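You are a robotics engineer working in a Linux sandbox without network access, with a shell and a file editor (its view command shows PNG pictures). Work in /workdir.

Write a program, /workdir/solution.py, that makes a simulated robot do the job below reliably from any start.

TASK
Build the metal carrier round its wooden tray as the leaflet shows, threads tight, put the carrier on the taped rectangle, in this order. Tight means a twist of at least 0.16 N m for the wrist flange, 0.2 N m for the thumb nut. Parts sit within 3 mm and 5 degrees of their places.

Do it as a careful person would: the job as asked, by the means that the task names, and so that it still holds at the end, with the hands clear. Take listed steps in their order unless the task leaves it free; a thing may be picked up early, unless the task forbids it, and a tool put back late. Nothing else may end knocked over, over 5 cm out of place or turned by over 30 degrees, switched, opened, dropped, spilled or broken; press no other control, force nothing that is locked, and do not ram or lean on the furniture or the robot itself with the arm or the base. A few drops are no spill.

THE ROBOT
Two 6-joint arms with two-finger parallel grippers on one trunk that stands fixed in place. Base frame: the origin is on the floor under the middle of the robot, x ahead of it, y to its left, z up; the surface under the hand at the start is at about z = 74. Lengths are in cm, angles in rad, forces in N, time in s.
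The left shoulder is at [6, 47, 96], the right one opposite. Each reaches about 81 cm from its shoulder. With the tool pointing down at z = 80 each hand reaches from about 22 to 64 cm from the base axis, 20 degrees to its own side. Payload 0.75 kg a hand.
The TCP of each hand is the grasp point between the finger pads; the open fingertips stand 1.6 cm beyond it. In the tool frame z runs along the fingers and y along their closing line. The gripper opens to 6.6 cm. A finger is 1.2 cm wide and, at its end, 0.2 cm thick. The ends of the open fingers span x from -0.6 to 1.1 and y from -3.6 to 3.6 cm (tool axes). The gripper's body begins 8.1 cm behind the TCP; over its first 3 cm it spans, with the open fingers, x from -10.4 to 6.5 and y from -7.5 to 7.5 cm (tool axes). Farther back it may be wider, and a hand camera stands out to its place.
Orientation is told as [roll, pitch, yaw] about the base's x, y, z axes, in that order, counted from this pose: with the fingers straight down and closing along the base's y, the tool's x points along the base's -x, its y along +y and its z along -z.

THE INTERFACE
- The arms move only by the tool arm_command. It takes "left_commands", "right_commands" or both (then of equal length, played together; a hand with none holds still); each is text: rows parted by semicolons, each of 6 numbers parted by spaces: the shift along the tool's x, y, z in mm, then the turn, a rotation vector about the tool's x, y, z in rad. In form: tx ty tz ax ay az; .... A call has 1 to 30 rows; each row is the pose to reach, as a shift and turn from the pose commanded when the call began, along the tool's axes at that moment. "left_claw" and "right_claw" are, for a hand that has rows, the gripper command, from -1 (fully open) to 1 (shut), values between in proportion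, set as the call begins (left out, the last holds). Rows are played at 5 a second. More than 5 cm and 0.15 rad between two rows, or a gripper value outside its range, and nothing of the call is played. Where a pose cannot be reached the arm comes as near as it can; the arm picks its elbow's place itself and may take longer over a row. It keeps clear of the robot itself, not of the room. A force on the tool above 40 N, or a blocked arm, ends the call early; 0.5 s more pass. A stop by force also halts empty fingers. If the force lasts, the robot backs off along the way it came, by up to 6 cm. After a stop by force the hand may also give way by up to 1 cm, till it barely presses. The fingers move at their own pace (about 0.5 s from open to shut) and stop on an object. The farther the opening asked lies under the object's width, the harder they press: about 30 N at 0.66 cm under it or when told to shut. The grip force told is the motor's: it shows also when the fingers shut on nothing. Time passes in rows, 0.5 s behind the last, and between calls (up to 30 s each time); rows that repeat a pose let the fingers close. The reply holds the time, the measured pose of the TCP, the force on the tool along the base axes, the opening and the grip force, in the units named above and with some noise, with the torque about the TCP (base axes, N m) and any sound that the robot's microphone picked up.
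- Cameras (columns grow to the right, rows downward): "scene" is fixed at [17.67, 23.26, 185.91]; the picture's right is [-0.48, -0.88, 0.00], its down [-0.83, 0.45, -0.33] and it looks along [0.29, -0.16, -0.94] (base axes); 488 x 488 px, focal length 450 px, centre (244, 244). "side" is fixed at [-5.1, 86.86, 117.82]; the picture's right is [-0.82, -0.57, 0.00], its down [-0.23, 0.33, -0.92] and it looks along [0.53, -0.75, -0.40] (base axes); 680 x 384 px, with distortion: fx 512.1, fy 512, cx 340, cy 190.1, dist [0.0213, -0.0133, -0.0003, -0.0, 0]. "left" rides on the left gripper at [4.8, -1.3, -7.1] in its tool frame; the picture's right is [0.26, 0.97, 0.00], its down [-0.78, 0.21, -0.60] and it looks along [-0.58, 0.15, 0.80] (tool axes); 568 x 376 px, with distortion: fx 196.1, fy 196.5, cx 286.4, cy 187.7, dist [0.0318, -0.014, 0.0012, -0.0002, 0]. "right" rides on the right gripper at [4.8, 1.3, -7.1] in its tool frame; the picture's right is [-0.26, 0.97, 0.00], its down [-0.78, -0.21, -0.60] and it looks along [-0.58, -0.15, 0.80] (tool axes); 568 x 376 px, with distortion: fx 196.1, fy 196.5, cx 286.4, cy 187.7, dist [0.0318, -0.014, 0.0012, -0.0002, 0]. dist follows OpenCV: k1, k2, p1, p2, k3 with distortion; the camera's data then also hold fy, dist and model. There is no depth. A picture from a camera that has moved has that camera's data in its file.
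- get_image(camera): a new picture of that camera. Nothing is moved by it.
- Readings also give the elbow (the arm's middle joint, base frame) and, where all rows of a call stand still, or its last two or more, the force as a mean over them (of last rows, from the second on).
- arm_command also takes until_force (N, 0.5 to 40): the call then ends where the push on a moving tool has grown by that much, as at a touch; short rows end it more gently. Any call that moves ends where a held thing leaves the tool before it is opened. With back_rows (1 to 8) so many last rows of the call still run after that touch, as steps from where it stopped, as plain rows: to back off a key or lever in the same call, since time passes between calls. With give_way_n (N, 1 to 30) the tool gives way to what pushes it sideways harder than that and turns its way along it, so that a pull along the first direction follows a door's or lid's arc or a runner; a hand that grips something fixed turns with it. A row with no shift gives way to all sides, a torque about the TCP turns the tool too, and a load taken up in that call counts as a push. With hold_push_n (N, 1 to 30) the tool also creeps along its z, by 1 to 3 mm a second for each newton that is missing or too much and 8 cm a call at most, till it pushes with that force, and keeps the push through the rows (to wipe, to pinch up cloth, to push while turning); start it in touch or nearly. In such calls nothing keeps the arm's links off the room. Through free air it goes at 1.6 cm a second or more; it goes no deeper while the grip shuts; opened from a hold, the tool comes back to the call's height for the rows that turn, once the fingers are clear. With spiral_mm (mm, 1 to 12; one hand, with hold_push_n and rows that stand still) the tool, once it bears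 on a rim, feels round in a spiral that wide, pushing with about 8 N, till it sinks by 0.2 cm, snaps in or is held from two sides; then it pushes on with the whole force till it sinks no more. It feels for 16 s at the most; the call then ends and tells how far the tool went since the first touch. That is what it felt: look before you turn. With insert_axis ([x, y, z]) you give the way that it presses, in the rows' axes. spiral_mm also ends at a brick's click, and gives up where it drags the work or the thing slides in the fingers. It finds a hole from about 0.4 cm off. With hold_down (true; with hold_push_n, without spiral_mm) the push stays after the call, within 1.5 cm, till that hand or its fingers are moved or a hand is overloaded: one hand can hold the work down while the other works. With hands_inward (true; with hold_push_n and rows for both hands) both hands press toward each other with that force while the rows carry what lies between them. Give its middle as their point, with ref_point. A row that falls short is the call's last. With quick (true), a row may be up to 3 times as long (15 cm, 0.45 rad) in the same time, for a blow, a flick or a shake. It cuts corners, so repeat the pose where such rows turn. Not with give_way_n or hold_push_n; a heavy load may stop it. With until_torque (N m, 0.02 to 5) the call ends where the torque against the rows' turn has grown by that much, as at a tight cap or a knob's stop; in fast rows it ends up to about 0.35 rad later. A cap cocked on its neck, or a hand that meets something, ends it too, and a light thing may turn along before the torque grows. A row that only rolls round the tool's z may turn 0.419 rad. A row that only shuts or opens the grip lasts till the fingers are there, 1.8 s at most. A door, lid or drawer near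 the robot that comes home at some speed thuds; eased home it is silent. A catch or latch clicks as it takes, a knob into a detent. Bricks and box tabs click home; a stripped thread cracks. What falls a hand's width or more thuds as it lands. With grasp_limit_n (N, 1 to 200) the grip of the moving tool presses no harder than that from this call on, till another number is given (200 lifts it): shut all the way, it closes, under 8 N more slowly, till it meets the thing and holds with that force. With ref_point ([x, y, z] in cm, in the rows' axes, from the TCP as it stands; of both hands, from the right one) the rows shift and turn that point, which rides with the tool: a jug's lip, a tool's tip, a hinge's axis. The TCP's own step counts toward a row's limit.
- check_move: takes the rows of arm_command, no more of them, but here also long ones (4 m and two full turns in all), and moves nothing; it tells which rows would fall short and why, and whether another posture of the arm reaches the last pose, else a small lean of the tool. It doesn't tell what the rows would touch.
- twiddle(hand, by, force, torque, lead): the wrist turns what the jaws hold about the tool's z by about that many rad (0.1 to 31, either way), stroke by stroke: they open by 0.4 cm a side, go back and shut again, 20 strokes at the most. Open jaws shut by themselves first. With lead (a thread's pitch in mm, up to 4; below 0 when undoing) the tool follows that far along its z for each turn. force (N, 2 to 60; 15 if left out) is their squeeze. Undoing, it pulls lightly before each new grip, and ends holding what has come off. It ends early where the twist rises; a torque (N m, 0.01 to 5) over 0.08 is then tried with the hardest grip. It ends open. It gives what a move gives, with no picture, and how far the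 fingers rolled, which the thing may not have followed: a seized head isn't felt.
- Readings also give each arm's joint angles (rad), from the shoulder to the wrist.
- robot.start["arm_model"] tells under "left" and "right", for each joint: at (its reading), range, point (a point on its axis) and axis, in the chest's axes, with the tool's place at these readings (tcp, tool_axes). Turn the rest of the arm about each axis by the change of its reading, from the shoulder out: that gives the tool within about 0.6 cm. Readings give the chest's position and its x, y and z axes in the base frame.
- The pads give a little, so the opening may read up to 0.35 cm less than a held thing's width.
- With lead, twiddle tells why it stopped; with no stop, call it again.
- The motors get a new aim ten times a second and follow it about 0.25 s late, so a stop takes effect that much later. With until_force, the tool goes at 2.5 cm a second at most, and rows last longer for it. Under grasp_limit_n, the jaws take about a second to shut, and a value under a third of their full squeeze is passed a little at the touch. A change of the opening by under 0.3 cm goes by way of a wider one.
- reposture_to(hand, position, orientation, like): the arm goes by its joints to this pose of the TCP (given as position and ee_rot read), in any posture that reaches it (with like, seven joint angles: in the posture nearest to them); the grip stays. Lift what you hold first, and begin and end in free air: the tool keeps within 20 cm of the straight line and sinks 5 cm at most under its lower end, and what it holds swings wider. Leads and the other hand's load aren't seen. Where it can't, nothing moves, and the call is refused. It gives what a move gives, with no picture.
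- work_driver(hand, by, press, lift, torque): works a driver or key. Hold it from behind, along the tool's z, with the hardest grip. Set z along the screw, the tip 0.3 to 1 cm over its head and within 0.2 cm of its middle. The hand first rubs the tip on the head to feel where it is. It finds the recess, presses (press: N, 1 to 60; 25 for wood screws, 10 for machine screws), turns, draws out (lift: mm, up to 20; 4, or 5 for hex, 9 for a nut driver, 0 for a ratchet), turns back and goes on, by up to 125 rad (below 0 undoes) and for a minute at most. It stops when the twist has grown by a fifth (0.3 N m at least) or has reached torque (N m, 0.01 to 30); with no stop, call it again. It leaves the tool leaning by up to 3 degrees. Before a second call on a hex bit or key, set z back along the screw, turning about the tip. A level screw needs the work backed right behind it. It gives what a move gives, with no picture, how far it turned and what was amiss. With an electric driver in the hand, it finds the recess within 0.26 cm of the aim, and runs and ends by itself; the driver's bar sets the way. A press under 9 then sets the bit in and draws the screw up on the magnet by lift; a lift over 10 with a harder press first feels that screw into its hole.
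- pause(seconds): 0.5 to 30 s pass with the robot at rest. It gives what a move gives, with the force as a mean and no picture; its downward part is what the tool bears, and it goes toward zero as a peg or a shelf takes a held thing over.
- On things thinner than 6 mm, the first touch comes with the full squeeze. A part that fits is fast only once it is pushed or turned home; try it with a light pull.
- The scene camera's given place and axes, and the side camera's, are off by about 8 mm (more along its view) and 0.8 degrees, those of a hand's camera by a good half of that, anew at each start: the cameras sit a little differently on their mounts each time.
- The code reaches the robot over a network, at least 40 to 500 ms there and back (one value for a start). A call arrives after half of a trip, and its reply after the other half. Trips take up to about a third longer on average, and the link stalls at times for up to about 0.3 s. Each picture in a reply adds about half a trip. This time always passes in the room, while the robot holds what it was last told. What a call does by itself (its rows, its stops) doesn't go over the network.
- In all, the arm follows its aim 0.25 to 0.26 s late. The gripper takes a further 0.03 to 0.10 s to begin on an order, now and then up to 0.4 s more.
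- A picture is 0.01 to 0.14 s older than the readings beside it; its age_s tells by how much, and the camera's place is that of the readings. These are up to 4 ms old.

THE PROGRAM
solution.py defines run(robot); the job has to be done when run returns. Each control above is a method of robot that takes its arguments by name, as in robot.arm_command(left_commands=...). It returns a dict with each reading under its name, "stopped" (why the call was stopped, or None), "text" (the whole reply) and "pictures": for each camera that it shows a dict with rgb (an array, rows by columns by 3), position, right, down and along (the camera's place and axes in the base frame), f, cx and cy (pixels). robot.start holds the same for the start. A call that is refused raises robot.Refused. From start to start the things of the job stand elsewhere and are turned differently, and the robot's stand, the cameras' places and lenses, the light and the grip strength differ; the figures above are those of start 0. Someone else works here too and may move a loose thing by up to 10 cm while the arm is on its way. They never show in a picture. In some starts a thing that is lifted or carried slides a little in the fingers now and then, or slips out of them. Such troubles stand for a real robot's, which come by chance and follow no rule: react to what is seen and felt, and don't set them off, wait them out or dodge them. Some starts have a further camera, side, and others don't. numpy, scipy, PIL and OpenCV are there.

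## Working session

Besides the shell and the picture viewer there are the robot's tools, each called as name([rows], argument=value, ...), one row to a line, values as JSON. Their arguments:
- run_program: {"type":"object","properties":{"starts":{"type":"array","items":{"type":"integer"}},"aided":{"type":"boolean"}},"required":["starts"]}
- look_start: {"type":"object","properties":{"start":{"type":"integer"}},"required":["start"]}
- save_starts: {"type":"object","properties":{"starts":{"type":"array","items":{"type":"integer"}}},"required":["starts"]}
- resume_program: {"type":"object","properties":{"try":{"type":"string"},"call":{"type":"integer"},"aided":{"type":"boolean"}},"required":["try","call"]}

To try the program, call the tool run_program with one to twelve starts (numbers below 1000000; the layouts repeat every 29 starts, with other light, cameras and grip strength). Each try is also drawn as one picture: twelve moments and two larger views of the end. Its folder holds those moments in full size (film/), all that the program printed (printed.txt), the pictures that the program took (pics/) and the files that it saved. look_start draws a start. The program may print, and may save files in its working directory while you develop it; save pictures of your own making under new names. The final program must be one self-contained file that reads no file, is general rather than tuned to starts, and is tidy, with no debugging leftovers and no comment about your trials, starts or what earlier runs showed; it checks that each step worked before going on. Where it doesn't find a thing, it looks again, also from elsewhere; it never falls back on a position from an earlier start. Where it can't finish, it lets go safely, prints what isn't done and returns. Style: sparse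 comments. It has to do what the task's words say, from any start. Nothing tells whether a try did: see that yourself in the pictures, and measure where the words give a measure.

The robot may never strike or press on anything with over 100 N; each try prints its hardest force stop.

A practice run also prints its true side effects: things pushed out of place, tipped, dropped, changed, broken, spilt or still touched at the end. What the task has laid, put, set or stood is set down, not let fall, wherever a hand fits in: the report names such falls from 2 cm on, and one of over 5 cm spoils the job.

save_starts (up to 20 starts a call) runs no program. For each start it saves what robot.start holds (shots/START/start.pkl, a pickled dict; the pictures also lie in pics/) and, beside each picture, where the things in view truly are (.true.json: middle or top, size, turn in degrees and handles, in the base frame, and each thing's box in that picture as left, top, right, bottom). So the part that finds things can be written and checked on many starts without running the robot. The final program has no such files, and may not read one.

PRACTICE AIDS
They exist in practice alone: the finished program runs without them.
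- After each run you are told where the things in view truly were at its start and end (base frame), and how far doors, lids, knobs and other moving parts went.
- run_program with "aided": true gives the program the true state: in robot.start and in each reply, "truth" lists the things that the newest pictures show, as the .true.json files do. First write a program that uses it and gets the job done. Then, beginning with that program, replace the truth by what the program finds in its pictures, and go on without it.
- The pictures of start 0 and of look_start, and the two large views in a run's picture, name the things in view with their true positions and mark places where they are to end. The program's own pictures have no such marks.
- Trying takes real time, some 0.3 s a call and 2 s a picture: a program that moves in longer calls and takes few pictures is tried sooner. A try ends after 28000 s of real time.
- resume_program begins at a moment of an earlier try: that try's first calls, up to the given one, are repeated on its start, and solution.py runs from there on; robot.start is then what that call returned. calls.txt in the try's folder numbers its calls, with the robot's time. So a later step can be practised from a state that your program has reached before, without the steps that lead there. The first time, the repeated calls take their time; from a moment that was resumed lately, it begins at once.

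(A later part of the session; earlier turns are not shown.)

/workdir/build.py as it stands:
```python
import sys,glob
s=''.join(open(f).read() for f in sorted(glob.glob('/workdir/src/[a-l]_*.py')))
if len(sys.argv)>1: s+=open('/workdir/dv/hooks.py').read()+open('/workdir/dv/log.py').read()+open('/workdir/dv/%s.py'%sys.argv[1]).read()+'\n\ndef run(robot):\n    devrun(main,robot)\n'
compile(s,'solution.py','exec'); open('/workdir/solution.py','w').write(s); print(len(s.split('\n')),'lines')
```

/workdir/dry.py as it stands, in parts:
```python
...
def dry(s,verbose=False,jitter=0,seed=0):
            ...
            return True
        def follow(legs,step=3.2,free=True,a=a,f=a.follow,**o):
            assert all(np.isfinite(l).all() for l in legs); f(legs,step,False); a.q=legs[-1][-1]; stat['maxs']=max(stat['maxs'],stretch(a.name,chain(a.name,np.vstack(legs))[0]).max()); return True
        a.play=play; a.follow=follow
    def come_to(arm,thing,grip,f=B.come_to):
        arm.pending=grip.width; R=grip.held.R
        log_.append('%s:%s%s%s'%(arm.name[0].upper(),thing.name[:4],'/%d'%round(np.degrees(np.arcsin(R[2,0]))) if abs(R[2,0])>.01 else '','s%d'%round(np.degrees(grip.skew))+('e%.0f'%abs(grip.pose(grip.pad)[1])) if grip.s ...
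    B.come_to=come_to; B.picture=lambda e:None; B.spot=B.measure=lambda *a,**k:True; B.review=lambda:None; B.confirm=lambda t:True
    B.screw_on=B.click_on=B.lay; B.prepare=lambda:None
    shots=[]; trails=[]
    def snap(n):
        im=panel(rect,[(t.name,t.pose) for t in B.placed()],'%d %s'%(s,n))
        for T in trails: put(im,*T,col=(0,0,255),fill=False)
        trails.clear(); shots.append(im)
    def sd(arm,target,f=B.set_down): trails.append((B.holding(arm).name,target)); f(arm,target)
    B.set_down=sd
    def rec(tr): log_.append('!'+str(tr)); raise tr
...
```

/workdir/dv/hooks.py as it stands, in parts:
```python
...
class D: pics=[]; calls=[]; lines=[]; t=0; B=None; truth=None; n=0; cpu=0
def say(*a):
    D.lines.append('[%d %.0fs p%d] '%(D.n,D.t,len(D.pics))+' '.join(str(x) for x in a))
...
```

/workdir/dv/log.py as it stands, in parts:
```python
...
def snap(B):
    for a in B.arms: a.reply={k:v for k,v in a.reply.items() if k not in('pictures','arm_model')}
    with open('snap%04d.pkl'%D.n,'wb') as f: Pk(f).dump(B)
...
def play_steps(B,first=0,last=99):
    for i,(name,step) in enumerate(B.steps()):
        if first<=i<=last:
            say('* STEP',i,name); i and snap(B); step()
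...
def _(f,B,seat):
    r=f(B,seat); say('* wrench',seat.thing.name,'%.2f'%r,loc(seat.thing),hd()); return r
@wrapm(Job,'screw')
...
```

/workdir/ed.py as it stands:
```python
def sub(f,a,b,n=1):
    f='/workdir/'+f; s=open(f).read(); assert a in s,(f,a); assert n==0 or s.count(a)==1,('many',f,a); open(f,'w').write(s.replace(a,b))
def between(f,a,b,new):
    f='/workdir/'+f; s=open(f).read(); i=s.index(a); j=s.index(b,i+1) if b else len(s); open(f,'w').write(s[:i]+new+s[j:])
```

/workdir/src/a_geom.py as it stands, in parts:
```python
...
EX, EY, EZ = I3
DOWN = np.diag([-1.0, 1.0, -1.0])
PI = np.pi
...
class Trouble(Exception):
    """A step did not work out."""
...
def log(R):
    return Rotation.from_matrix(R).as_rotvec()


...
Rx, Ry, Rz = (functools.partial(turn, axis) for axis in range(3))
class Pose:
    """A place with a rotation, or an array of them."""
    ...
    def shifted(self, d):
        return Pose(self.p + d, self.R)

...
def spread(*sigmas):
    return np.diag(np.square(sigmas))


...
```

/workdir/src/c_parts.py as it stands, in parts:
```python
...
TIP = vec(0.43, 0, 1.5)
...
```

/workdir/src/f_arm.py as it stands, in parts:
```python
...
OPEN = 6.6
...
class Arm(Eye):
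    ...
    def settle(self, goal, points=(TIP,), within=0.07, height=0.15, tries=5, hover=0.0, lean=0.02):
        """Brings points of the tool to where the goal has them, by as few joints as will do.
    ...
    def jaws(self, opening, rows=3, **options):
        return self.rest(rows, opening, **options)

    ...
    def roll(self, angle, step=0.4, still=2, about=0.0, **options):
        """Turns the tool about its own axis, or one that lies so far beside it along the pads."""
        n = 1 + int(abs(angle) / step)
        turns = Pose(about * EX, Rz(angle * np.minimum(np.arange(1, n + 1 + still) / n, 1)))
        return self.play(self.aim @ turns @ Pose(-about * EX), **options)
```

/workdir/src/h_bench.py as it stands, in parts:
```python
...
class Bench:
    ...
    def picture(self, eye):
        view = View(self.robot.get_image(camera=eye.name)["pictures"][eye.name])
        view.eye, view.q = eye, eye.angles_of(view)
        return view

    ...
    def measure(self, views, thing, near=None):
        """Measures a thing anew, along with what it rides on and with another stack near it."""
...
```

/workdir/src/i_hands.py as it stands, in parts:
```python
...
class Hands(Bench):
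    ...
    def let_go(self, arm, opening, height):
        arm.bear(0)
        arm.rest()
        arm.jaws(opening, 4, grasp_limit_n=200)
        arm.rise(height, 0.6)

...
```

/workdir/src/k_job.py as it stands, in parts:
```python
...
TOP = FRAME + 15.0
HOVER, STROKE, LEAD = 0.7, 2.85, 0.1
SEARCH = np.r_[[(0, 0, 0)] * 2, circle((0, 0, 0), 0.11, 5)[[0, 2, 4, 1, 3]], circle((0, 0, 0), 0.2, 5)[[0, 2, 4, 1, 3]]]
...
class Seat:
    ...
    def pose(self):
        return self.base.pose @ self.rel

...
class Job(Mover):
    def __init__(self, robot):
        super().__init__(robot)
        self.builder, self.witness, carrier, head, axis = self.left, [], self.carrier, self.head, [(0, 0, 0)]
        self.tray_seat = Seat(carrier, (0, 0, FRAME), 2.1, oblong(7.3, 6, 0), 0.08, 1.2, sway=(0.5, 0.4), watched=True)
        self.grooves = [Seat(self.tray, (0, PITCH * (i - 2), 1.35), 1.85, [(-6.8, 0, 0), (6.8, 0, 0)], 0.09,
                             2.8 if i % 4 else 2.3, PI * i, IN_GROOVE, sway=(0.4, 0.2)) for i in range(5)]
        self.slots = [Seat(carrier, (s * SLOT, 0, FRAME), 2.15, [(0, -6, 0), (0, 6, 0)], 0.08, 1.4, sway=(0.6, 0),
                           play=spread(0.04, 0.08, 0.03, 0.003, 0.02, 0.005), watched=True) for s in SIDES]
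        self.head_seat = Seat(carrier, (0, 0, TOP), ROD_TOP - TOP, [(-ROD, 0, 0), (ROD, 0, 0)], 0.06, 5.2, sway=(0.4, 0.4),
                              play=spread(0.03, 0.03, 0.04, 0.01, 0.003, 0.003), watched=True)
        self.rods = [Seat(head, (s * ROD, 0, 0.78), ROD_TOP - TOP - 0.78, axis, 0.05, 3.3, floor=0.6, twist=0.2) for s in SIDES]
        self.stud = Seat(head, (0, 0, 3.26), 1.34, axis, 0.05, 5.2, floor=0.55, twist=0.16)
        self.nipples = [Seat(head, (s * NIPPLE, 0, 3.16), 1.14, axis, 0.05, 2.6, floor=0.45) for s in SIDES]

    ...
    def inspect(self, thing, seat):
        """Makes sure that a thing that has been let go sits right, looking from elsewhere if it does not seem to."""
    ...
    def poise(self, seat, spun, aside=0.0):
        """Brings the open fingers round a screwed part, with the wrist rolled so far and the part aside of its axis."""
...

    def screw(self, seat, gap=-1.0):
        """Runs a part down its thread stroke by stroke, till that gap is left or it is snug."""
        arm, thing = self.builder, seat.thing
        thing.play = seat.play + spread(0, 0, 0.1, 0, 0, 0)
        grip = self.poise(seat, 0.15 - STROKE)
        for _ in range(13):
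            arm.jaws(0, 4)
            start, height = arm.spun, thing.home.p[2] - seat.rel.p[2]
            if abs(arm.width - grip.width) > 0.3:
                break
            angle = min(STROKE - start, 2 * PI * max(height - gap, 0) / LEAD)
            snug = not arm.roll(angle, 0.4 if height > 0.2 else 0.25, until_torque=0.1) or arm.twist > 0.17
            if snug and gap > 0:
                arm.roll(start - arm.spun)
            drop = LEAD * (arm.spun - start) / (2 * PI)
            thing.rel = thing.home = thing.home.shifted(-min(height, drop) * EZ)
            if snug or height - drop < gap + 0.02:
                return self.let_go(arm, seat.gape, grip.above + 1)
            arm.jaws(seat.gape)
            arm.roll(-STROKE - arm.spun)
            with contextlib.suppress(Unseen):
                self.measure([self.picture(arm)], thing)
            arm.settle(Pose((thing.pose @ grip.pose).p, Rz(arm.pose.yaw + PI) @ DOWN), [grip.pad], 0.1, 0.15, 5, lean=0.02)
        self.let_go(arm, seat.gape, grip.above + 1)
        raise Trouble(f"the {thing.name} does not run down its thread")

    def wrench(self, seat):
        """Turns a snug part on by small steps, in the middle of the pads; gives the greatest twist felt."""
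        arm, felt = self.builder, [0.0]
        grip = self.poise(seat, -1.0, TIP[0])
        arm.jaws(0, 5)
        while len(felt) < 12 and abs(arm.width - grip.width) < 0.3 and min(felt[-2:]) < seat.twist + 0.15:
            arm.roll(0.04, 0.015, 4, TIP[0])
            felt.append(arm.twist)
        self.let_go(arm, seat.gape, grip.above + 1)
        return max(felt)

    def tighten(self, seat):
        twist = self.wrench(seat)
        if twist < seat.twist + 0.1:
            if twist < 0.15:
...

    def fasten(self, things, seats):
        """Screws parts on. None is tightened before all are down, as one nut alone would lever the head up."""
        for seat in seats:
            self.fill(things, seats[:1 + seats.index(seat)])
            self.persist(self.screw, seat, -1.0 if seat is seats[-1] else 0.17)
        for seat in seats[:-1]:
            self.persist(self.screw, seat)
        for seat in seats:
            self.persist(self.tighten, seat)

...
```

```bash
cd /workdir && python - <<'E'
from ed import *
between('src/k_job.py','    def screw(self','    def fasten','''    def screw(self, seat, gap=-1.0):
        """Runs a part down its thread stroke by stroke, till that gap is left or it is snug."""
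        arm, thing = self.builder, seat.thing
        thing.play = seat.play + spread(0, 0, 0.1, 0, 0, 0)
        grip = self.poise(seat, 0.15 - STROKE)
        for _ in range(13):
            arm.jaws(0, 4)
            start, height = arm.spun, thing.home.p[2] - seat.rel.p[2]
            if abs(arm.width - grip.width) > 0.3:
                break
            angle = min(STROKE - start, 2 * PI * max(height - gap, 0) / LEAD)
            snug = not arm.roll(angle, 0.4 if height > 0.15 else 0.28, until_torque=0.12) or arm.twist > 0.19
            drop = LEAD * (arm.spun - start) / (2 * PI)
            thing.rel = thing.home = thing.home.shifted(-min(height, drop) * EZ)
            if snug or height - drop < gap + 0.02:
                return self.let_go(arm, seat.gape, grip.above + 1)
            arm.jaws(seat.gape)
            arm.roll(-STROKE - arm.spun)
            with contextlib.suppress(Unseen):
                self.measure([self.picture(arm)], thing)
            arm.settle(Pose((thing.pose @ grip.pose).p, Rz(arm.pose.yaw + PI) @ DOWN), [grip.pad], 0.12, 0.2, 4, lean=0.025)
        self.let_go(arm, seat.gape, grip.above + 1)
        raise Trouble(f"the {thing.name} does not run down its thread")

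    def wrench(self, seat):
        """Turns a snug part on by small steps, in the middle of the pads.

        Gives the twist that it took, and whether that is ample or all that the fingers can give.
        """
        arm, felt, narrowest, done = self.builder, [0.0, 0.0], OPEN, False
        grip = self.poise(seat, -1.0, TIP[0])
        arm.jaws(0, 5)
        while len(felt) < 16 and abs(arm.width - grip.width) < 0.3 and not done:
            narrowest = min(narrowest, arm.width)
            arm.roll(0.1, 0.04, 4, TIP[0])
            felt.append(arm.twist - WRIST_FRICTION)
            done = min(felt[-2:]) > seat.twist + 0.1
            if arm.width > narrowest + 0.035 and max(felt) > 0.8 * seat.twist and not done:
                done = arm.roll(0.38, about=TIP[0])
        self.let_go(arm, seat.gape, grip.above + 1)
        return np.sort(felt)[-2:].mean(), done

    def tighten(self, seat):
        best = 0.0
        for _ in range(5):
            twist, done = self.wrench(seat)
            best = max(best, twist)
            if done and best > seat.twist:
                break
            if twist < 0.08:
                self.screw(seat)
        self.witness, seat.floor, seat.thing.home = [], 0.05, seat.rel
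        self.inspect(seat.thing, seat)
        if best < seat.twist:
            self.undone.append(f"a {seat.thing.name} took a twist of only {best:.2f} N m")

''')
sub('src/k_job.py','HOVER, STROKE, LEAD = 0.7, 2.85, 0.1','HOVER, STROKE, LEAD, WRIST_FRICTION = 0.7, 2.85, 0.1, 0.055')
sub('src/k_job.py','''        self.builder, self.witness, carrier, head, axis = self.left, [], self.carrier, self.head, [(0, 0, 0)]
''','''        self.builder, self.witness, self.undone = self.left, [], []
        carrier, head, axis = self.carrier, self.head, [(0, 0, 0)]
''')
sub('dv/log.py',"say('* wrench',seat.thing.name,'%.2f'%r,","say('* wrench',seat.thing.name,'%.2f %s'%r,")
sub('dry.py',"B.screw_on=B.click_on=B.lay; B.prepare=lambda:None","B.screw=B.tighten=lambda *a:None; B.click=lambda a:True; B.prepare=lambda:None; B.feel=lambda *a:None")
E
cat > dv/e8.py <<'E'
def rec(B,trouble,f=Job.recover):
    D.cpu+=1
    if D.cpu>12 or D.t>2700: say('* TROUBLE',trouble); raise RuntimeError('stop')
    f(B,trouble)
Job.recover=rec
def main(robot):
    B=Job(robot); D.B=B
    try: play_steps(B); say('* END',B.undone)
    finally: snap(B)
E
python build.py e8; timeout 300 python dry.py 0 33| cut -c1-600
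```

```text
2554 lines
0 cpu 4 t 38 maxs 57.4 | L:tray/45(1) | !the carrier has no free way FAIL room for building Trouble('the carrier has no free way')
33 cpu 8 t 684 maxs 57.9 | L:tray(0) | L:carr(1) | S2(41,24,-90) L:cart(0) L:cart(0) L:cart/-15(0) L:cart(0) L:cart(0) | L:plat/15(1) L:plat/45(5) | L:head/15(0) | L:nut/-30(1) L:nut(0) R:nut/-15(0) L:nut(0) | L:flan/35(1) L:flan(0) | L:coup(2) R:coup/-30(1) L:coup(0) | R:carr/-15(2) |
```

```bash
cd /workdir && wc -l src/*.py && cat src/a_geom.py src/b_shape.py src/c_parts.py
```

```text
   173 src/a_geom.py
   129 src/b_shape.py
   226 src/c_parts.py
   215 src/d_vision.py
   147 src/e_world.py
   225 src/f_arm.py
    91 src/g_plan.py
   386 src/h_bench.py
   201 src/i_hands.py
   183 src/j_carrier.py
   405 src/k_job.py
  2381 total
"""Builds the cartridge carrier as its leaflet shows and puts it on the taped rectangle."""
import contextlib
import copy
import functools
import itertools

import cv2
import numpy as np
from scipy.sparse.csgraph import dijkstra
from scipy.spatial import ConvexHull
from scipy.spatial.transform import Rotation

TABLE = 74.0
I3 = np.eye(3)
EX, EY, EZ = I3
DOWN = np.diag([-1.0, 1.0, -1.0])
PI = np.pi
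norm = np.linalg.norm
rng = np.random.default_rng(0)


class Trouble(Exception):
    """A step did not work out."""


class Unseen(Trouble):
    def __init__(self, thing):
        super().__init__(f"the {thing.name} is not where it should be")
        self.thing = thing


# ---------------------------------------------------------------- geometry

def vec(*a):
    return np.array(a, float)


def grid(*axes):
    return np.stack(np.meshgrid(*axes, indexing="ij"), -1).reshape(-1, len(axes)).astype(float)


def unit(v):
    return v / (norm(v, axis=-1, keepdims=True) + 1e-12)


def wrap(a, period=2 * PI):
    return (a + period / 2) % period - period / 2


CROSS = np.array([np.cross(e, I3).T for e in I3])


def skew(v):
    return (v @ CROSS.reshape(3, 9)).reshape(v.shape + (3,))


def exp(w):
    w = np.asarray(w, float)
    a = np.sqrt((w * w).sum(-1))[..., None, None] + 1e-12
    K = skew(w) / a
    return I3 + np.sin(a) * K + (1 - np.cos(a)) * K @ K


def log(R):
    return Rotation.from_matrix(R).as_rotvec()


def turn(axis, a):
    a = np.asarray(a, float)[..., None, None]
    return I3 + np.sin(a) * CROSS[axis] + (1 - np.cos(a)) * (CROSS[axis] @ CROSS[axis])


Rx, Ry, Rz = (functools.partial(turn, axis) for axis in range(3))


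class Pose:
    """A place with a rotation, or an array of them."""

    def __init__(self, p=(0, 0, 0), R=I3):
        self.p, self.R = np.asarray(p, float), np.asarray(R, float)
        if self.p.shape[:-1] != self.R.shape[:-2]:
            shape = np.broadcast_shapes(self.p.shape[:-1], self.R.shape[:-2])
            self.p, self.R = np.broadcast_to(self.p, shape + (3,)), np.broadcast_to(self.R, shape + (3, 3))

    def __matmul__(self, o):
        return Pose(self.p + (self.R @ o.p[..., None])[..., 0], self.R @ o.R)

    def __call__(self, pts):
        pts = np.asarray(pts, float)
        return self.R @ pts + self.p if pts.ndim == 1 else pts @ self.R.swapaxes(-1, -2) + self.p[..., None, :]

    def __getitem__(self, i):
        return Pose(self.p[i], self.R[i])

    @property
    def inv(self):
        back = self.R.swapaxes(-1, -2)
        return Pose(-(back @ self.p[..., None])[..., 0], back)

    @property
    def yaw(self):
        return np.arctan2(self.R[..., 1, 0], self.R[..., 0, 0])

    def shifted(self, d):
        return Pose(self.p + d, self.R)

    def nudged(self, x):
        """Shifted by x[:3] and turned about its own origin by x[3:], in the outer axes."""
        return Pose(self.p + x[..., :3], exp(x[..., 3:]) @ self.R)

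    def minus(self, o):
        return np.concatenate([self.p - o.p, log(self.R @ o.R.swapaxes(-1, -2))], -1)


def flat(x, y, yaw=0.0, z=TABLE):
    return Pose(np.stack(np.broadcast_arrays(x, y, z), -1), Rz(yaw))


def both(R):
    """The rotation R for shifts and turns together."""
    return np.kron(np.eye(2), R)


def lever(d):
    """How a nudge of one point acts on a point that lies d from it."""
    out = np.eye(6)
    out[:3, 3:] = -skew(d)
    return out


def turned(cov, R):
    return both(R) @ cov @ both(R).T


def spread(*sigmas):
    return np.diag(np.square(sigmas))


# ---------------------------------------------------------------- kinematics

SHOULDER = {"left": vec(6, 47, 96), "right": vec(6, -47, 96)}
SIGN = {"left": -1, "right": 1}
UPPER, CRANK, FORE, WRIST = 30.59, 0.196, 30.0, 19.98


def chain(hand, q):
    """Tool pose, and each joint's axis and place, for six joint angles."""
    s, q = SIGN[hand], np.moveaxis(q, -1, 0)
    R1 = Rz(s * q[0])
    R2 = R1 @ Ry(q[1] + CRANK)
    elbow = SHOULDER[hand] + UPPER * R2[..., 2]
    R3 = R2 @ Ry(q[2] - CRANK)
    wrist = elbow + FORE * R3[..., 2]
    R4 = R3 @ Rz(s * q[3])
    R6 = R4 @ Ry(q[4]) @ Rz(s * q[5])
    shoulder = SHOULDER[hand] + 0 * elbow
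    axes = np.stack([s * R1[..., 2], R1[..., 1], R1[..., 1], s * R3[..., 2], R4[..., 1], s * R6[..., 2]], -2)
    return Pose(wrist + WRIST * R6[..., 2], R6), axes, np.stack([shoulder, shoulder, elbow, wrist, wrist, wrist], -2)


def stretch(hand, T):
    return norm(T.p - WRIST * T.R[..., 2] - SHOULDER[hand], axis=-1)


def joints(hand, T):
    s = SIGN[hand]
    x, y, z = np.moveaxis(T.p - WRIST * T.R[..., 2] - SHOULDER[hand], -1, 0)
    bend = np.arccos(np.clip((x * x + y * y + z * z - UPPER ** 2 - FORE ** 2) / (2 * UPPER * FORE), -1, 1))
    az = np.arctan2(y, x)
    up = np.arctan2(np.hypot(x, y), z) - np.arctan2(FORE * np.sin(bend), UPPER + FORE * np.cos(bend))
    M = (Rz(az) @ Ry(up + bend)).swapaxes(-1, -2) @ T.R
    return np.stack([s * az, up - CRANK, bend + CRANK, s * np.arctan2(M[..., 1, 2], M[..., 0, 2]),
                     np.arccos(np.clip(M[..., 2, 2], -1, 1)), s * np.arctan2(M[..., 2, 1], -M[..., 2, 0])], -1)


# ---------------------------------------------------------------- shapes

GROUND, WARM, BRASS, RED, BLUE, GREY, WHITE, DARK, TAPE, OTHER = range(10)
SIDES = (-1, 1)


def circle(c, r, n, axis=EZ):
    u = unit(np.cross(axis, EY if abs(axis[1]) < 0.9 else EX))
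    t = np.arange(n)[:, None] * 2 * PI / n
    return np.asarray(c, float) + r * (np.cos(t) * u + np.sin(t) * np.cross(axis, u))


def oblong(x, y, z):
    return np.array([(-x, -y, z), (x, -y, z), (x, y, z), (-x, y, z)], float)


class Shape:
    """A rigid thing: edges and colours for the cameras, solids that hide things, boxes to keep clear of."""
    FACES = 12

    def __init__(self):
        self.lines, self.cones, self.cache = [], [], {}
        self.solids, self.boxes, self.spots = np.zeros((0, self.FACES, 4)), np.zeros((0, 2, 3)), np.zeros((0, 5))

    def line(self, a, b, w=1.0, n1=(0, 0, 0), n2=(0, 0, 0)):
        self.lines.append(np.r_[a, b, n1, n2, w].astype(float))

    def loop(self, pts, w=1.0, normal=(0, 0, 0)):
        for a, b in zip(pts, np.roll(pts, -1, 0)):
            self.line(a, b, w, normal, normal)

    def ring(self, c, r, w=1.0, axis=EZ):
        self.loop(circle(c, r * 1.006, 20, axis), w)

    def solid(self, pts, w=0.0):
        pts = np.asarray(pts, float)
        eq = ConvexHull(pts).equations
        eq = eq[np.unique(eq.round(4) + 0.0, axis=0, return_index=True)[1]]
        self.solids = np.r_[self.solids, [np.r_[eq, np.tile([0, 0, 0, -1.0], (self.FACES - len(eq), 1))]]]
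        on = np.abs(pts @ eq[:, :3].T + eq[:, 3]) < 1e-3
        for i, j in itertools.combinations(range(len(pts)), 2) if w else ():
            faces = np.flatnonzero(on[i] & on[j])
            if len(faces) == 2:
                self.line(pts[i], pts[j], w, eq[faces[0], :3], eq[faces[1], :3])

    def block(self, x, y, z, w=1.0):
        self.solid(grid(x, y, z), w)

    def cone(self, a, b, ra, rb=None, w=1.0, ends=(0, 0)):
        a, b, rb = vec(*a), vec(*b), rb or ra
        axis = unit(b - a)
        self.solid(np.r_[circle(a, ra * 0.98, 10, axis), circle(b, rb * 0.98, 10, axis)])
        self.cones.append((a, b, ra, rb, w))
        for c, r, e in ((a, ra, ends[0]), (b, rb, ends[1])):
            if e:
                self.ring(c, r, e, axis)

    def post(self, x, z, r, w=1.0, ends=(0, 1)):
        self.cone((x, 0, z[0]), (x, 0, z[1]), r, r, w, ends)

    def bulk(self, x, y, z):
        ends = np.c_[x, y, z]
        self.boxes = np.r_[self.boxes, [[ends.mean(0), np.abs(ends[1] - ends[0]) / 2]]]

    def paint(self, pts, colour, w=1.0):
        pts = np.asarray(pts, float).reshape(-1, 3)
        self.spots = np.r_[self.spots, np.c_[pts, np.tile([colour, w / len(pts)], (len(pts), 1))]]

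    def add(self, other, at):
        """Takes in another shape that stands at a pose within this one."""
        self.lines += [np.r_[at(L[:3]), at(L[3:6]), at.R @ L[6:9], at.R @ L[9:12], L[12]] for L in other.lines]
        self.cones += [(at(a), at(b), *rest) for a, b, *rest in other.cones]
        faces = other.solids[..., :3] @ at.R.T
        self.solids = np.r_[self.solids, np.dstack([faces, other.solids[..., 3] - faces @ at.p])]
        self.spots = np.r_[self.spots, np.c_[at(other.spots[:, :3]), other.spots[:, 3:] * (1, 0.2)]]
        return self

    def edges(self, eye, step):
        """Points, directions and weights of the edges that face the eye."""
        if step not in self.cache:
            out = [np.zeros((0, 13))]
            for L in self.lines:
                d = L[3:6] - L[:3]
                n = max(1, int(round(norm(d) / step)))
                rest = np.r_[unit(d), L[6:12], L[12] * min(1.0, norm(d) / n / step)]
                out.append(np.c_[L[:3] + (np.arange(n)[:, None] + 0.5) / n * d, np.tile(rest, (n, 1))])
            self.cache[step] = np.vstack(out)
        E = self.cache[step]
        f1, f2 = (np.sum((eye - E[:, :3]) * E[:, i:i + 3], 1) for i in (6, 9))
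        crease = (np.minimum(f1, f2) > 0) & (np.abs(f1 - f2) > 1e-9)
        out = [np.c_[E[:, :6], E[:, 12] * np.where(crease, 0.6, 1)][np.maximum(f1, f2) >= 0]]
        for a, b, ra, rb, w in self.cones:
            axis, length = unit(b - a), norm(b - a)
            along = (eye - a) @ axis
            off = eye - a - along * axis
            c = (ra + (rb - ra) * along / length) / (norm(off) + 1e-9)
            if w and abs(c) < 0.95:
                n = max(1, int(round(length / step)))
                t = (np.arange(n)[:, None] + 0.5) / n
                for s in SIDES:
                    r = c * unit(off) + s * np.sqrt(1 - c * c) * skew(axis) @ unit(off)
                    d = b + rb * r - a - ra * r
                    rest = np.r_[unit(d), w * min(1.0, length / n / step)]
                    out.append(np.c_[a + ra * r + t * d, np.tile(rest, (n, 1))])
        return np.vstack(out)

    def hides(self, eye, pts, margin):
        """Which points lie behind or inside this shape, seen from the eye."""
        S = self.solids.astype(np.float32)
        at_eye = (S[:, :, :3] @ eye + S[:, :, 3] - margin).astype(np.float32)
        rate = S[:, :, :3] @ (pts - eye).T.astype(np.float32)
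        rate[np.abs(rate) < 1e-7] = 1e-7
        t = -at_eye[:, :, None] / rate
        enter, leave = np.where(rate < 0, t, 0).max(1), np.where(rate > 0, t, 1).min(1)
        return (np.minimum(leave, 1) > np.maximum(enter, 0)).any(0)

    def balls(self):
        """Centres and radii of balls that cover the boxes."""
        if "balls" not in self.cache:
            out = []
            for middle, half in self.boxes:
                r = np.clip(half.min(), 0.15, 1.5)
                span = np.maximum(half - r, 0)
                pts = middle + grid(*(np.linspace(-s, s, 1 + int(np.ceil(2 * s / 2.2))) for s in span))
                out.append(np.c_[pts, np.full(len(pts), r)])
            self.cache["balls"] = np.vstack(out)
        return self.cache["balls"]


ROD, ROD_TOP, SLOT, HANDLE, HANDLE_Z, FRAME = 9.7, 17.8, 8.1, 12.9, 5.4, 0.4
PITCH, NIPPLE = 3.4, 5.5


def carrier_shape(x=10.6, y=9.38, win_x=5.54, win_y=7.84, ear_x=13.6, ear_y=4.48, post=3.8, bar=0.56, rod=0.29,
                  stop=1.35, tab=0.68, jaw=2.5, gap=0.22, flare=0.36, cheek=0.61, face=0.35):
    S = Shape()
    S.block((-4, 4), (-10.8, -y), (0, tab))
    S.bulk((-x, x), (-10.8, y), (0, FRAME))
    for s in SIDES:
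        for xs, ys in (((s * win_x, s * x), (-y, y)), ((-win_x, win_x), (s * win_y, s * y)),
                       ((s * x, s * ear_x), (-ear_y, ear_y))):
            S.loop(grid(xs, ys, [face])[[0, 1, 3, 2]])
        S.block((-3, 3), (s * 9.1, s * 9.35), (FRAME, stop))
        S.post(s * ROD, (FRAME, ROD_TOP - 0.2), rod, ends=(0.5, 0))
        S.cone((s * ROD, 0, ROD_TOP - 0.2), (s * ROD, 0, ROD_TOP), rod, 0.2, ends=(0, 1))
        S.cone((s * HANDLE, 0.8 - post, HANDLE_Z), (s * HANDLE, post - 0.8, HANDLE_Z), bar)
        S.bulk((-3, 3), (s * 9.1, s * 9.35), (0, stop))
        S.bulk((s * ROD - 0.3, s * ROD + 0.3), (-0.3, 0.3), (0, ROD_TOP))
        S.bulk((s * HANDLE - 0.5, s * HANDLE + 0.5), (-4.3, 4.3), (HANDLE_Z - 0.5, HANDLE_Z + 0.5))
        for t in SIDES:
            S.bulk((s * HANDLE - 0.6, s * HANDLE + 0.6), (t * 3.2, t * 4.4), (0, HANDLE_Z))
            S.cone((s * HANDLE, t * post, 0.8), (s * HANDLE, t * post, HANDLE_Z - 0.8), bar)
            S.bulk((s * SLOT - cheek, s * SLOT + cheek), (t * 4.6, t * 7.1), (0, jaw))
            S.block((s * SLOT - cheek, s * SLOT + cheek), (t * 6.82, t * 7.03), (FRAME, jaw))
            for k in SIDES:
                S.solid([(s * SLOT + k * dx, t * dy, z) for dy in (4.6, 6.65)
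                         for dx, z in ((gap, FRAME), (cheek, FRAME), (flare, jaw), (cheek, jaw))], 1)
    S.paint(grid((-3, -1.5, 0, 1.5, 3), [-10.1], [tab]), RED, 1.5)
    S.paint(grid((-9.5, -6.6, 6.6, 9.5), (-8, -3, 3, 8), [FRAME]), GREY, 1.5)
    S.paint(grid((-HANDLE, HANDLE), (-2.5, 0, 2.5), [HANDLE_Z]), DARK, 0.5)
    return S


def tray_shape(x=7.3, y=8.9, z=2.2, wall=0.31, floor=0.42, rib=0.98, rib_half=0.545, rib_x=6.85):
    S = Shape()
    S.block((-x, x), (-y, y), (0, floor), 0)
    S.bulk((-x, x), (-y, y), (0, floor))
    for outline in (oblong(x, y, z), oblong(x - wall, y - wall, z), oblong(x, y, 0)):
        S.loop(outline)
    for s in SIDES:
        for xs, ys in (((s * x, s * (x - wall)), (-y, y)), ((-x, x), (s * y, s * (y - wall)))):
            S.block(xs, ys, (0, z), 0)
            S.bulk(xs, ys, (0, z))
        for middle in (0.5 * s * PITCH, 1.5 * s * PITCH):
            S.block((-rib_x, rib_x), (middle - rib_half, middle + rib_half), (floor, rib))
        S.block((-rib_x, rib_x), (s * (2.5 * PITCH - rib_half), s * (y - wall)), (floor, rib))
    S.paint(grid((-6, -2, 2, 6), (-7.6, -2.5, 2.5, 7.6), [1.5]), WARM, 2)
    S.paint(np.r_[grid((-9, 9), (-6, 0, 6), [0]), grid((-5, 0, 5), (-10.6, 10.6), [0])], GROUND, 0.7)
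    return S


def cartridge_shape():
    S = Shape()
    S.cone((-6.8, 0, 0), (-6.68, 0, 0), 1.0, ends=(1.5, 0.5))
    S.cone((-6.25, 0, 0), (0.72, 0, 0), 1.04, 0.93, ends=(1, 0))
    S.cone((0.72, 0, 0), (1.6, 0, 0), 0.93, 0.7)
    S.cone((1.6, 0, 0), (3.04, 0, 0), 0.7, ends=(0, 1.5))
    S.cone((3.04, 0, 0), (4.3, 0, 0), 0.65, 0.6)
    S.cone((4.3, 0, 0), (5.5, 0, 0), 0.6, 0.47)
    S.cone((5.5, 0, 0), (6.8, 0, 0), 0.47, 0.05, w=2)
    S.bulk((-6.8, 2), (-1, 1), (-1, 1))
    S.bulk((2, 6.8), (-0.6, 0.6), (-0.6, 0.6))
    S.paint(grid((-6, -4, -2, 0, 2, 4, 5), (-0.45, 0.45), [0.3]), WARM)
    return S


def pad_shape(x=7.22, y=8.5, z=1.02, floor=0.3, rib=0.54):
    S = Shape()
    S.block((-x, x), (-y, y), (0, floor))
    S.bulk((-x, x), (-y, y), (0, floor))
    for middle in PITCH * np.arange(-2.5, 3):
        S.block((-x, x), np.clip((middle - rib, middle + rib), -y, y), (floor, z), 0.6)
    S.paint(grid((-5.5, 0, 5.5), PITCH * np.arange(-1.5, 2), [z]), DARK, 1)
    S.paint(grid((-6, -2, 2, 6), (-7.5, -3.4, 0, 3.4, 7.5), [z]), OTHER, 1)
    S.paint(np.r_[grid((-9, 9), (-6, 0, 6), [0]), grid((-5, 0, 5), (-10.3, 10.3), [0])], GROUND, 0.7)
    return S


def plate_shape(x=0.2, y=6.6, z=15.0, shoulder=12.36, tab=4.0, a=3.48, az=11.58, bz=7.0, sill=2.17, c=1.45, cz=5.8,
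                d=2.1, e=5.57, f=0.5, fz=6.7):
    S = Shape()
    for ys, zs in (((-y, y), (0, shoulder)), ((-tab, tab), (shoulder, z))):
        S.block((-x, x), ys, zs, 0)
        S.bulk((-x, x), ys, zs)
    half = [(y, 0), (y, shoulder), (tab, shoulder), (tab, z)]
    outline = half + [(-u, v) for u, v in half[::-1]]
    holes = [[(-a, az), (a, az), (0, bz)], [(-c, sill), (c, sill), (0, cz)]]
    holes += [[(s * d, sill), (s * e, sill), (s * f, fz)] for s in SIDES]
    for s in SIDES:
        S.loop([(s * x, u, v) for u, v in outline])
        for hole in holes:
            S.loop([(s * x, u, v) for u, v in hole], 0.5, s * EX)
    for u, v in outline:
        S.line((-x, u, v), (x, u, v), 2)
    return S


def rack_shape(x=4.5, y=7.03, z=2.7, board=0.9, slot=2.5, gap=0.25):
    S = Shape()
    S.block((-x, x), (-y, y), (0, board))
    S.bulk((-x, x), (-y, y), (0, z))
    for xs in ((-x, -slot - gap), (gap - slot, slot - gap), (slot + gap, x)):
        S.block(xs, (-y, y), (board, z))
    S.paint(grid((-3.5, 0, 3.5), (-6, -2, 2, 6), [z]), WARM, 2)
    S.paint(np.r_[grid((-6.5, 6.5), (-5, 0, 5), [0]), grid((-3, 3), (-9, 9), [0])], GROUND, 0.7)
    return S


def head_shape(x=10.8, y=1.97, bar=0.68, hole=0.34, body_x=3.52, body_y=1.81, body=3.26, k0=4.49, k1=6.56, ky=1.63,
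               kz=2.86, nut=0.71, nut_z=3.16, nipple=0.34, nipple_z=4.3, stud=0.3, stud_z=4.6):
    S = Shape()
    S.block((-x, x), (-y, y), (0, bar))
    S.block((-body_x, body_x), (-body_y, body_y), (bar, body))
    S.post(0, (body, stud_z), stud, ends=(0.5, 1))
    S.bulk((-x, x), (-y, y), (0, bar))
    S.bulk((-k1, k1), (-body_y, body_y), (0, body))
    for s in SIDES:
        S.ring((s * ROD, 0, bar), hole, 2)
        S.block((s * k0, s * k1), (-ky, ky), (bar, kz))
        S.post(s * NIPPLE, (nut_z, nipple_z), nipple)
        S.ring((s * NIPPLE, 0, nut_z), nut)
    for u in (-NIPPLE, 0, NIPPLE):
        S.bulk((u - 0.35, u + 0.35), (-0.35, 0.35), (body, stud_z))
    S.paint(grid((-NIPPLE, NIPPLE), [0], [nut_z + 0.3]), BRASS, 0.6)
    S.paint(grid((-9.5, -8, 8, 9.5), (-1.1, 1.1), [bar]), GREY, 1)
    S.paint(grid((-3, -1, 1, 3), (-1, 1), [body]), OTHER, 1)
    S.paint(np.r_[grid((-8, -3, 3, 8), (-4.5, 4.5), [0]), grid((-12.5, 12.5), [0], [0])], GROUND, 1)
    return S


def round_shape(r, z, colour):
    S = Shape()
    S.bulk((-r, r), (-r, r), (0, z))
    S.paint(circle((0, 0, z), 0.6 * r, 6), colour, 2)
    S.paint(circle((0, 0, z), r + 0.9, 10), GROUND, 1)
    return S


def nut_shape(r=1.26, z=1.5, hole=0.34, under=0.55):
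    S = round_shape(r, z, BRASS)
    S.post(0, (under, z), r, ends=(0.5, 1))
    S.ring((0, 0, z), hole, 1.5)
    return S


def flange_shape(r=2.1, z=3.6, under=2.6, stem=1.12):
    S = round_shape(r, z, GREY)
    S.post(0, (under, z), r, 0.6, ends=(0.4, 1))
    S.post(0, (0, under), stem, 0.5, ends=(0.4, 0))
    return S


def coupler_shape(r=0.77, z=2.9, sleeve=1.25, neck=0.67, collar=0.75, under=2.62, hole=0.32):
    S = round_shape(r, z, BLUE)
    S.post(0, (0, sleeve), r, 0.6, ends=(0.6, 0.3))
    S.post(0, (sleeve, under), neck, 0.6, ends=(0, 0))
    S.post(0, (under, z), collar, ends=(1, 1))
    S.ring((0, 0, z), hole)
    return S


def tape_shape(x=16.5, y=12.5, band=1.2):
    S = Shape()
    S.loop(oblong(x, y, 0))
    S.loop(oblong(x - band, y - band, 0))
    corners = oblong(x - band / 2, y - band / 2, 0)
    S.paint(np.linspace(corners, np.roll(corners, 1, 0), 7), TAPE)
    return S


def leaflet_shape(y=21.0, run=15.3, z=25.4):
    S = Shape()
    corners = np.array([(0, -y, 0), (0, y, 0), (run, y, z), (run, -y, z)], float)
    S.loop(corners)
    S.solid(np.r_[corners + 0.1 * EX, [(2 * run, -y, 0), (2 * run, y, 0)]])
    for t in np.arange(0, 1, 0.125):
        S.bulk((t * run, 2 * run), (-y, y), (0, (t + 0.125) * z))
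    rim = corners.mean(0) + (corners - corners.mean(0)) * 0.93
    S.paint(np.linspace(rim, np.roll(rim, 1, 0), 6), WHITE, 2)
    S.paint(grid([-2], np.linspace(-19, 19, 8), [0]), GROUND, 1)
    return S


TIP = vec(0.43, 0, 1.5)


@functools.cache
def finger_shape(width):
    S = Shape()
    for s in SIDES:
        def at(x, z, out=0.0):
            return vec(x, s * (width / 2 + 0.1 - 0.107 * z + out), z)
        S.line(at(0.89, 1.5), at(-0.04, 1.5), 2)
        S.line(at(-0.04, 1.5), at(-2.29, -4.5))
        S.line(at(0.3, -0.21), at(-1.49, -5), 0.6)
        S.line(at(0.3, -0.21), at(1.07, -4.16), 0.6)
        S.line(at(0.89, 1.5, 0.3), at(1.65, -2.35, 1.6))
        S.solid([at(x, z, out) for xs, z, thick in (((-0.04, 0.89), 1.5, 0.3), ((-3.04, 2.8), -6.5, 3.1))
                 for x in xs for out in (0, thick)])
    return S


@functools.cache
def hand_shape(width):
    """What hides things from the other cameras."""
    S = Shape().add(finger_shape(width), Pose())
    S.block((-3.5, 6.5), (-7.5, 7.5), (-12, -6.5), 0)
    S.block((-10.4, 3.5), (-3.5, 3.5), (-24, -8.5), 0)
    return S


@functools.cache
def hand_balls(hand, width):
    """Balls that cover the hand in the tool's frame, with more to spare the farther back they lie."""
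    out = []
    for back in (0.15, 0.55, 1.1, 1.8, 2.7, 3.9, 5.5, 7.3):
        r = 0.15 + 0.17 * back
        for s, x in itertools.product(SIDES, np.linspace(r - 0.04 - 0.375 * back, 0.89 + 0.2 * back - r, 3)):
            out.append((x, s * (width / 2 - 0.06 + 0.107 * back + r), 1.5 - back, r + 0.12 * max(back - 2, 0)))
    side = 1.3 * SIGN[hand]
    return np.r_[out, grid((-1.3, 1.3), np.linspace(-6, 6, 7), [-9.2], [2.2]), grid([0], (-2.5, 2.5), [-11.5], [3.6]),
                 grid((-8.7, -6, -3.5), (-1.2, 1.2), [-11.5], [2.9]), grid([0], [0], (-15, -18, -21), [3.9]),
                 [(5.3, side, -8.3, 2.0), (3.6, side, -9.6, 2.2)]]
```

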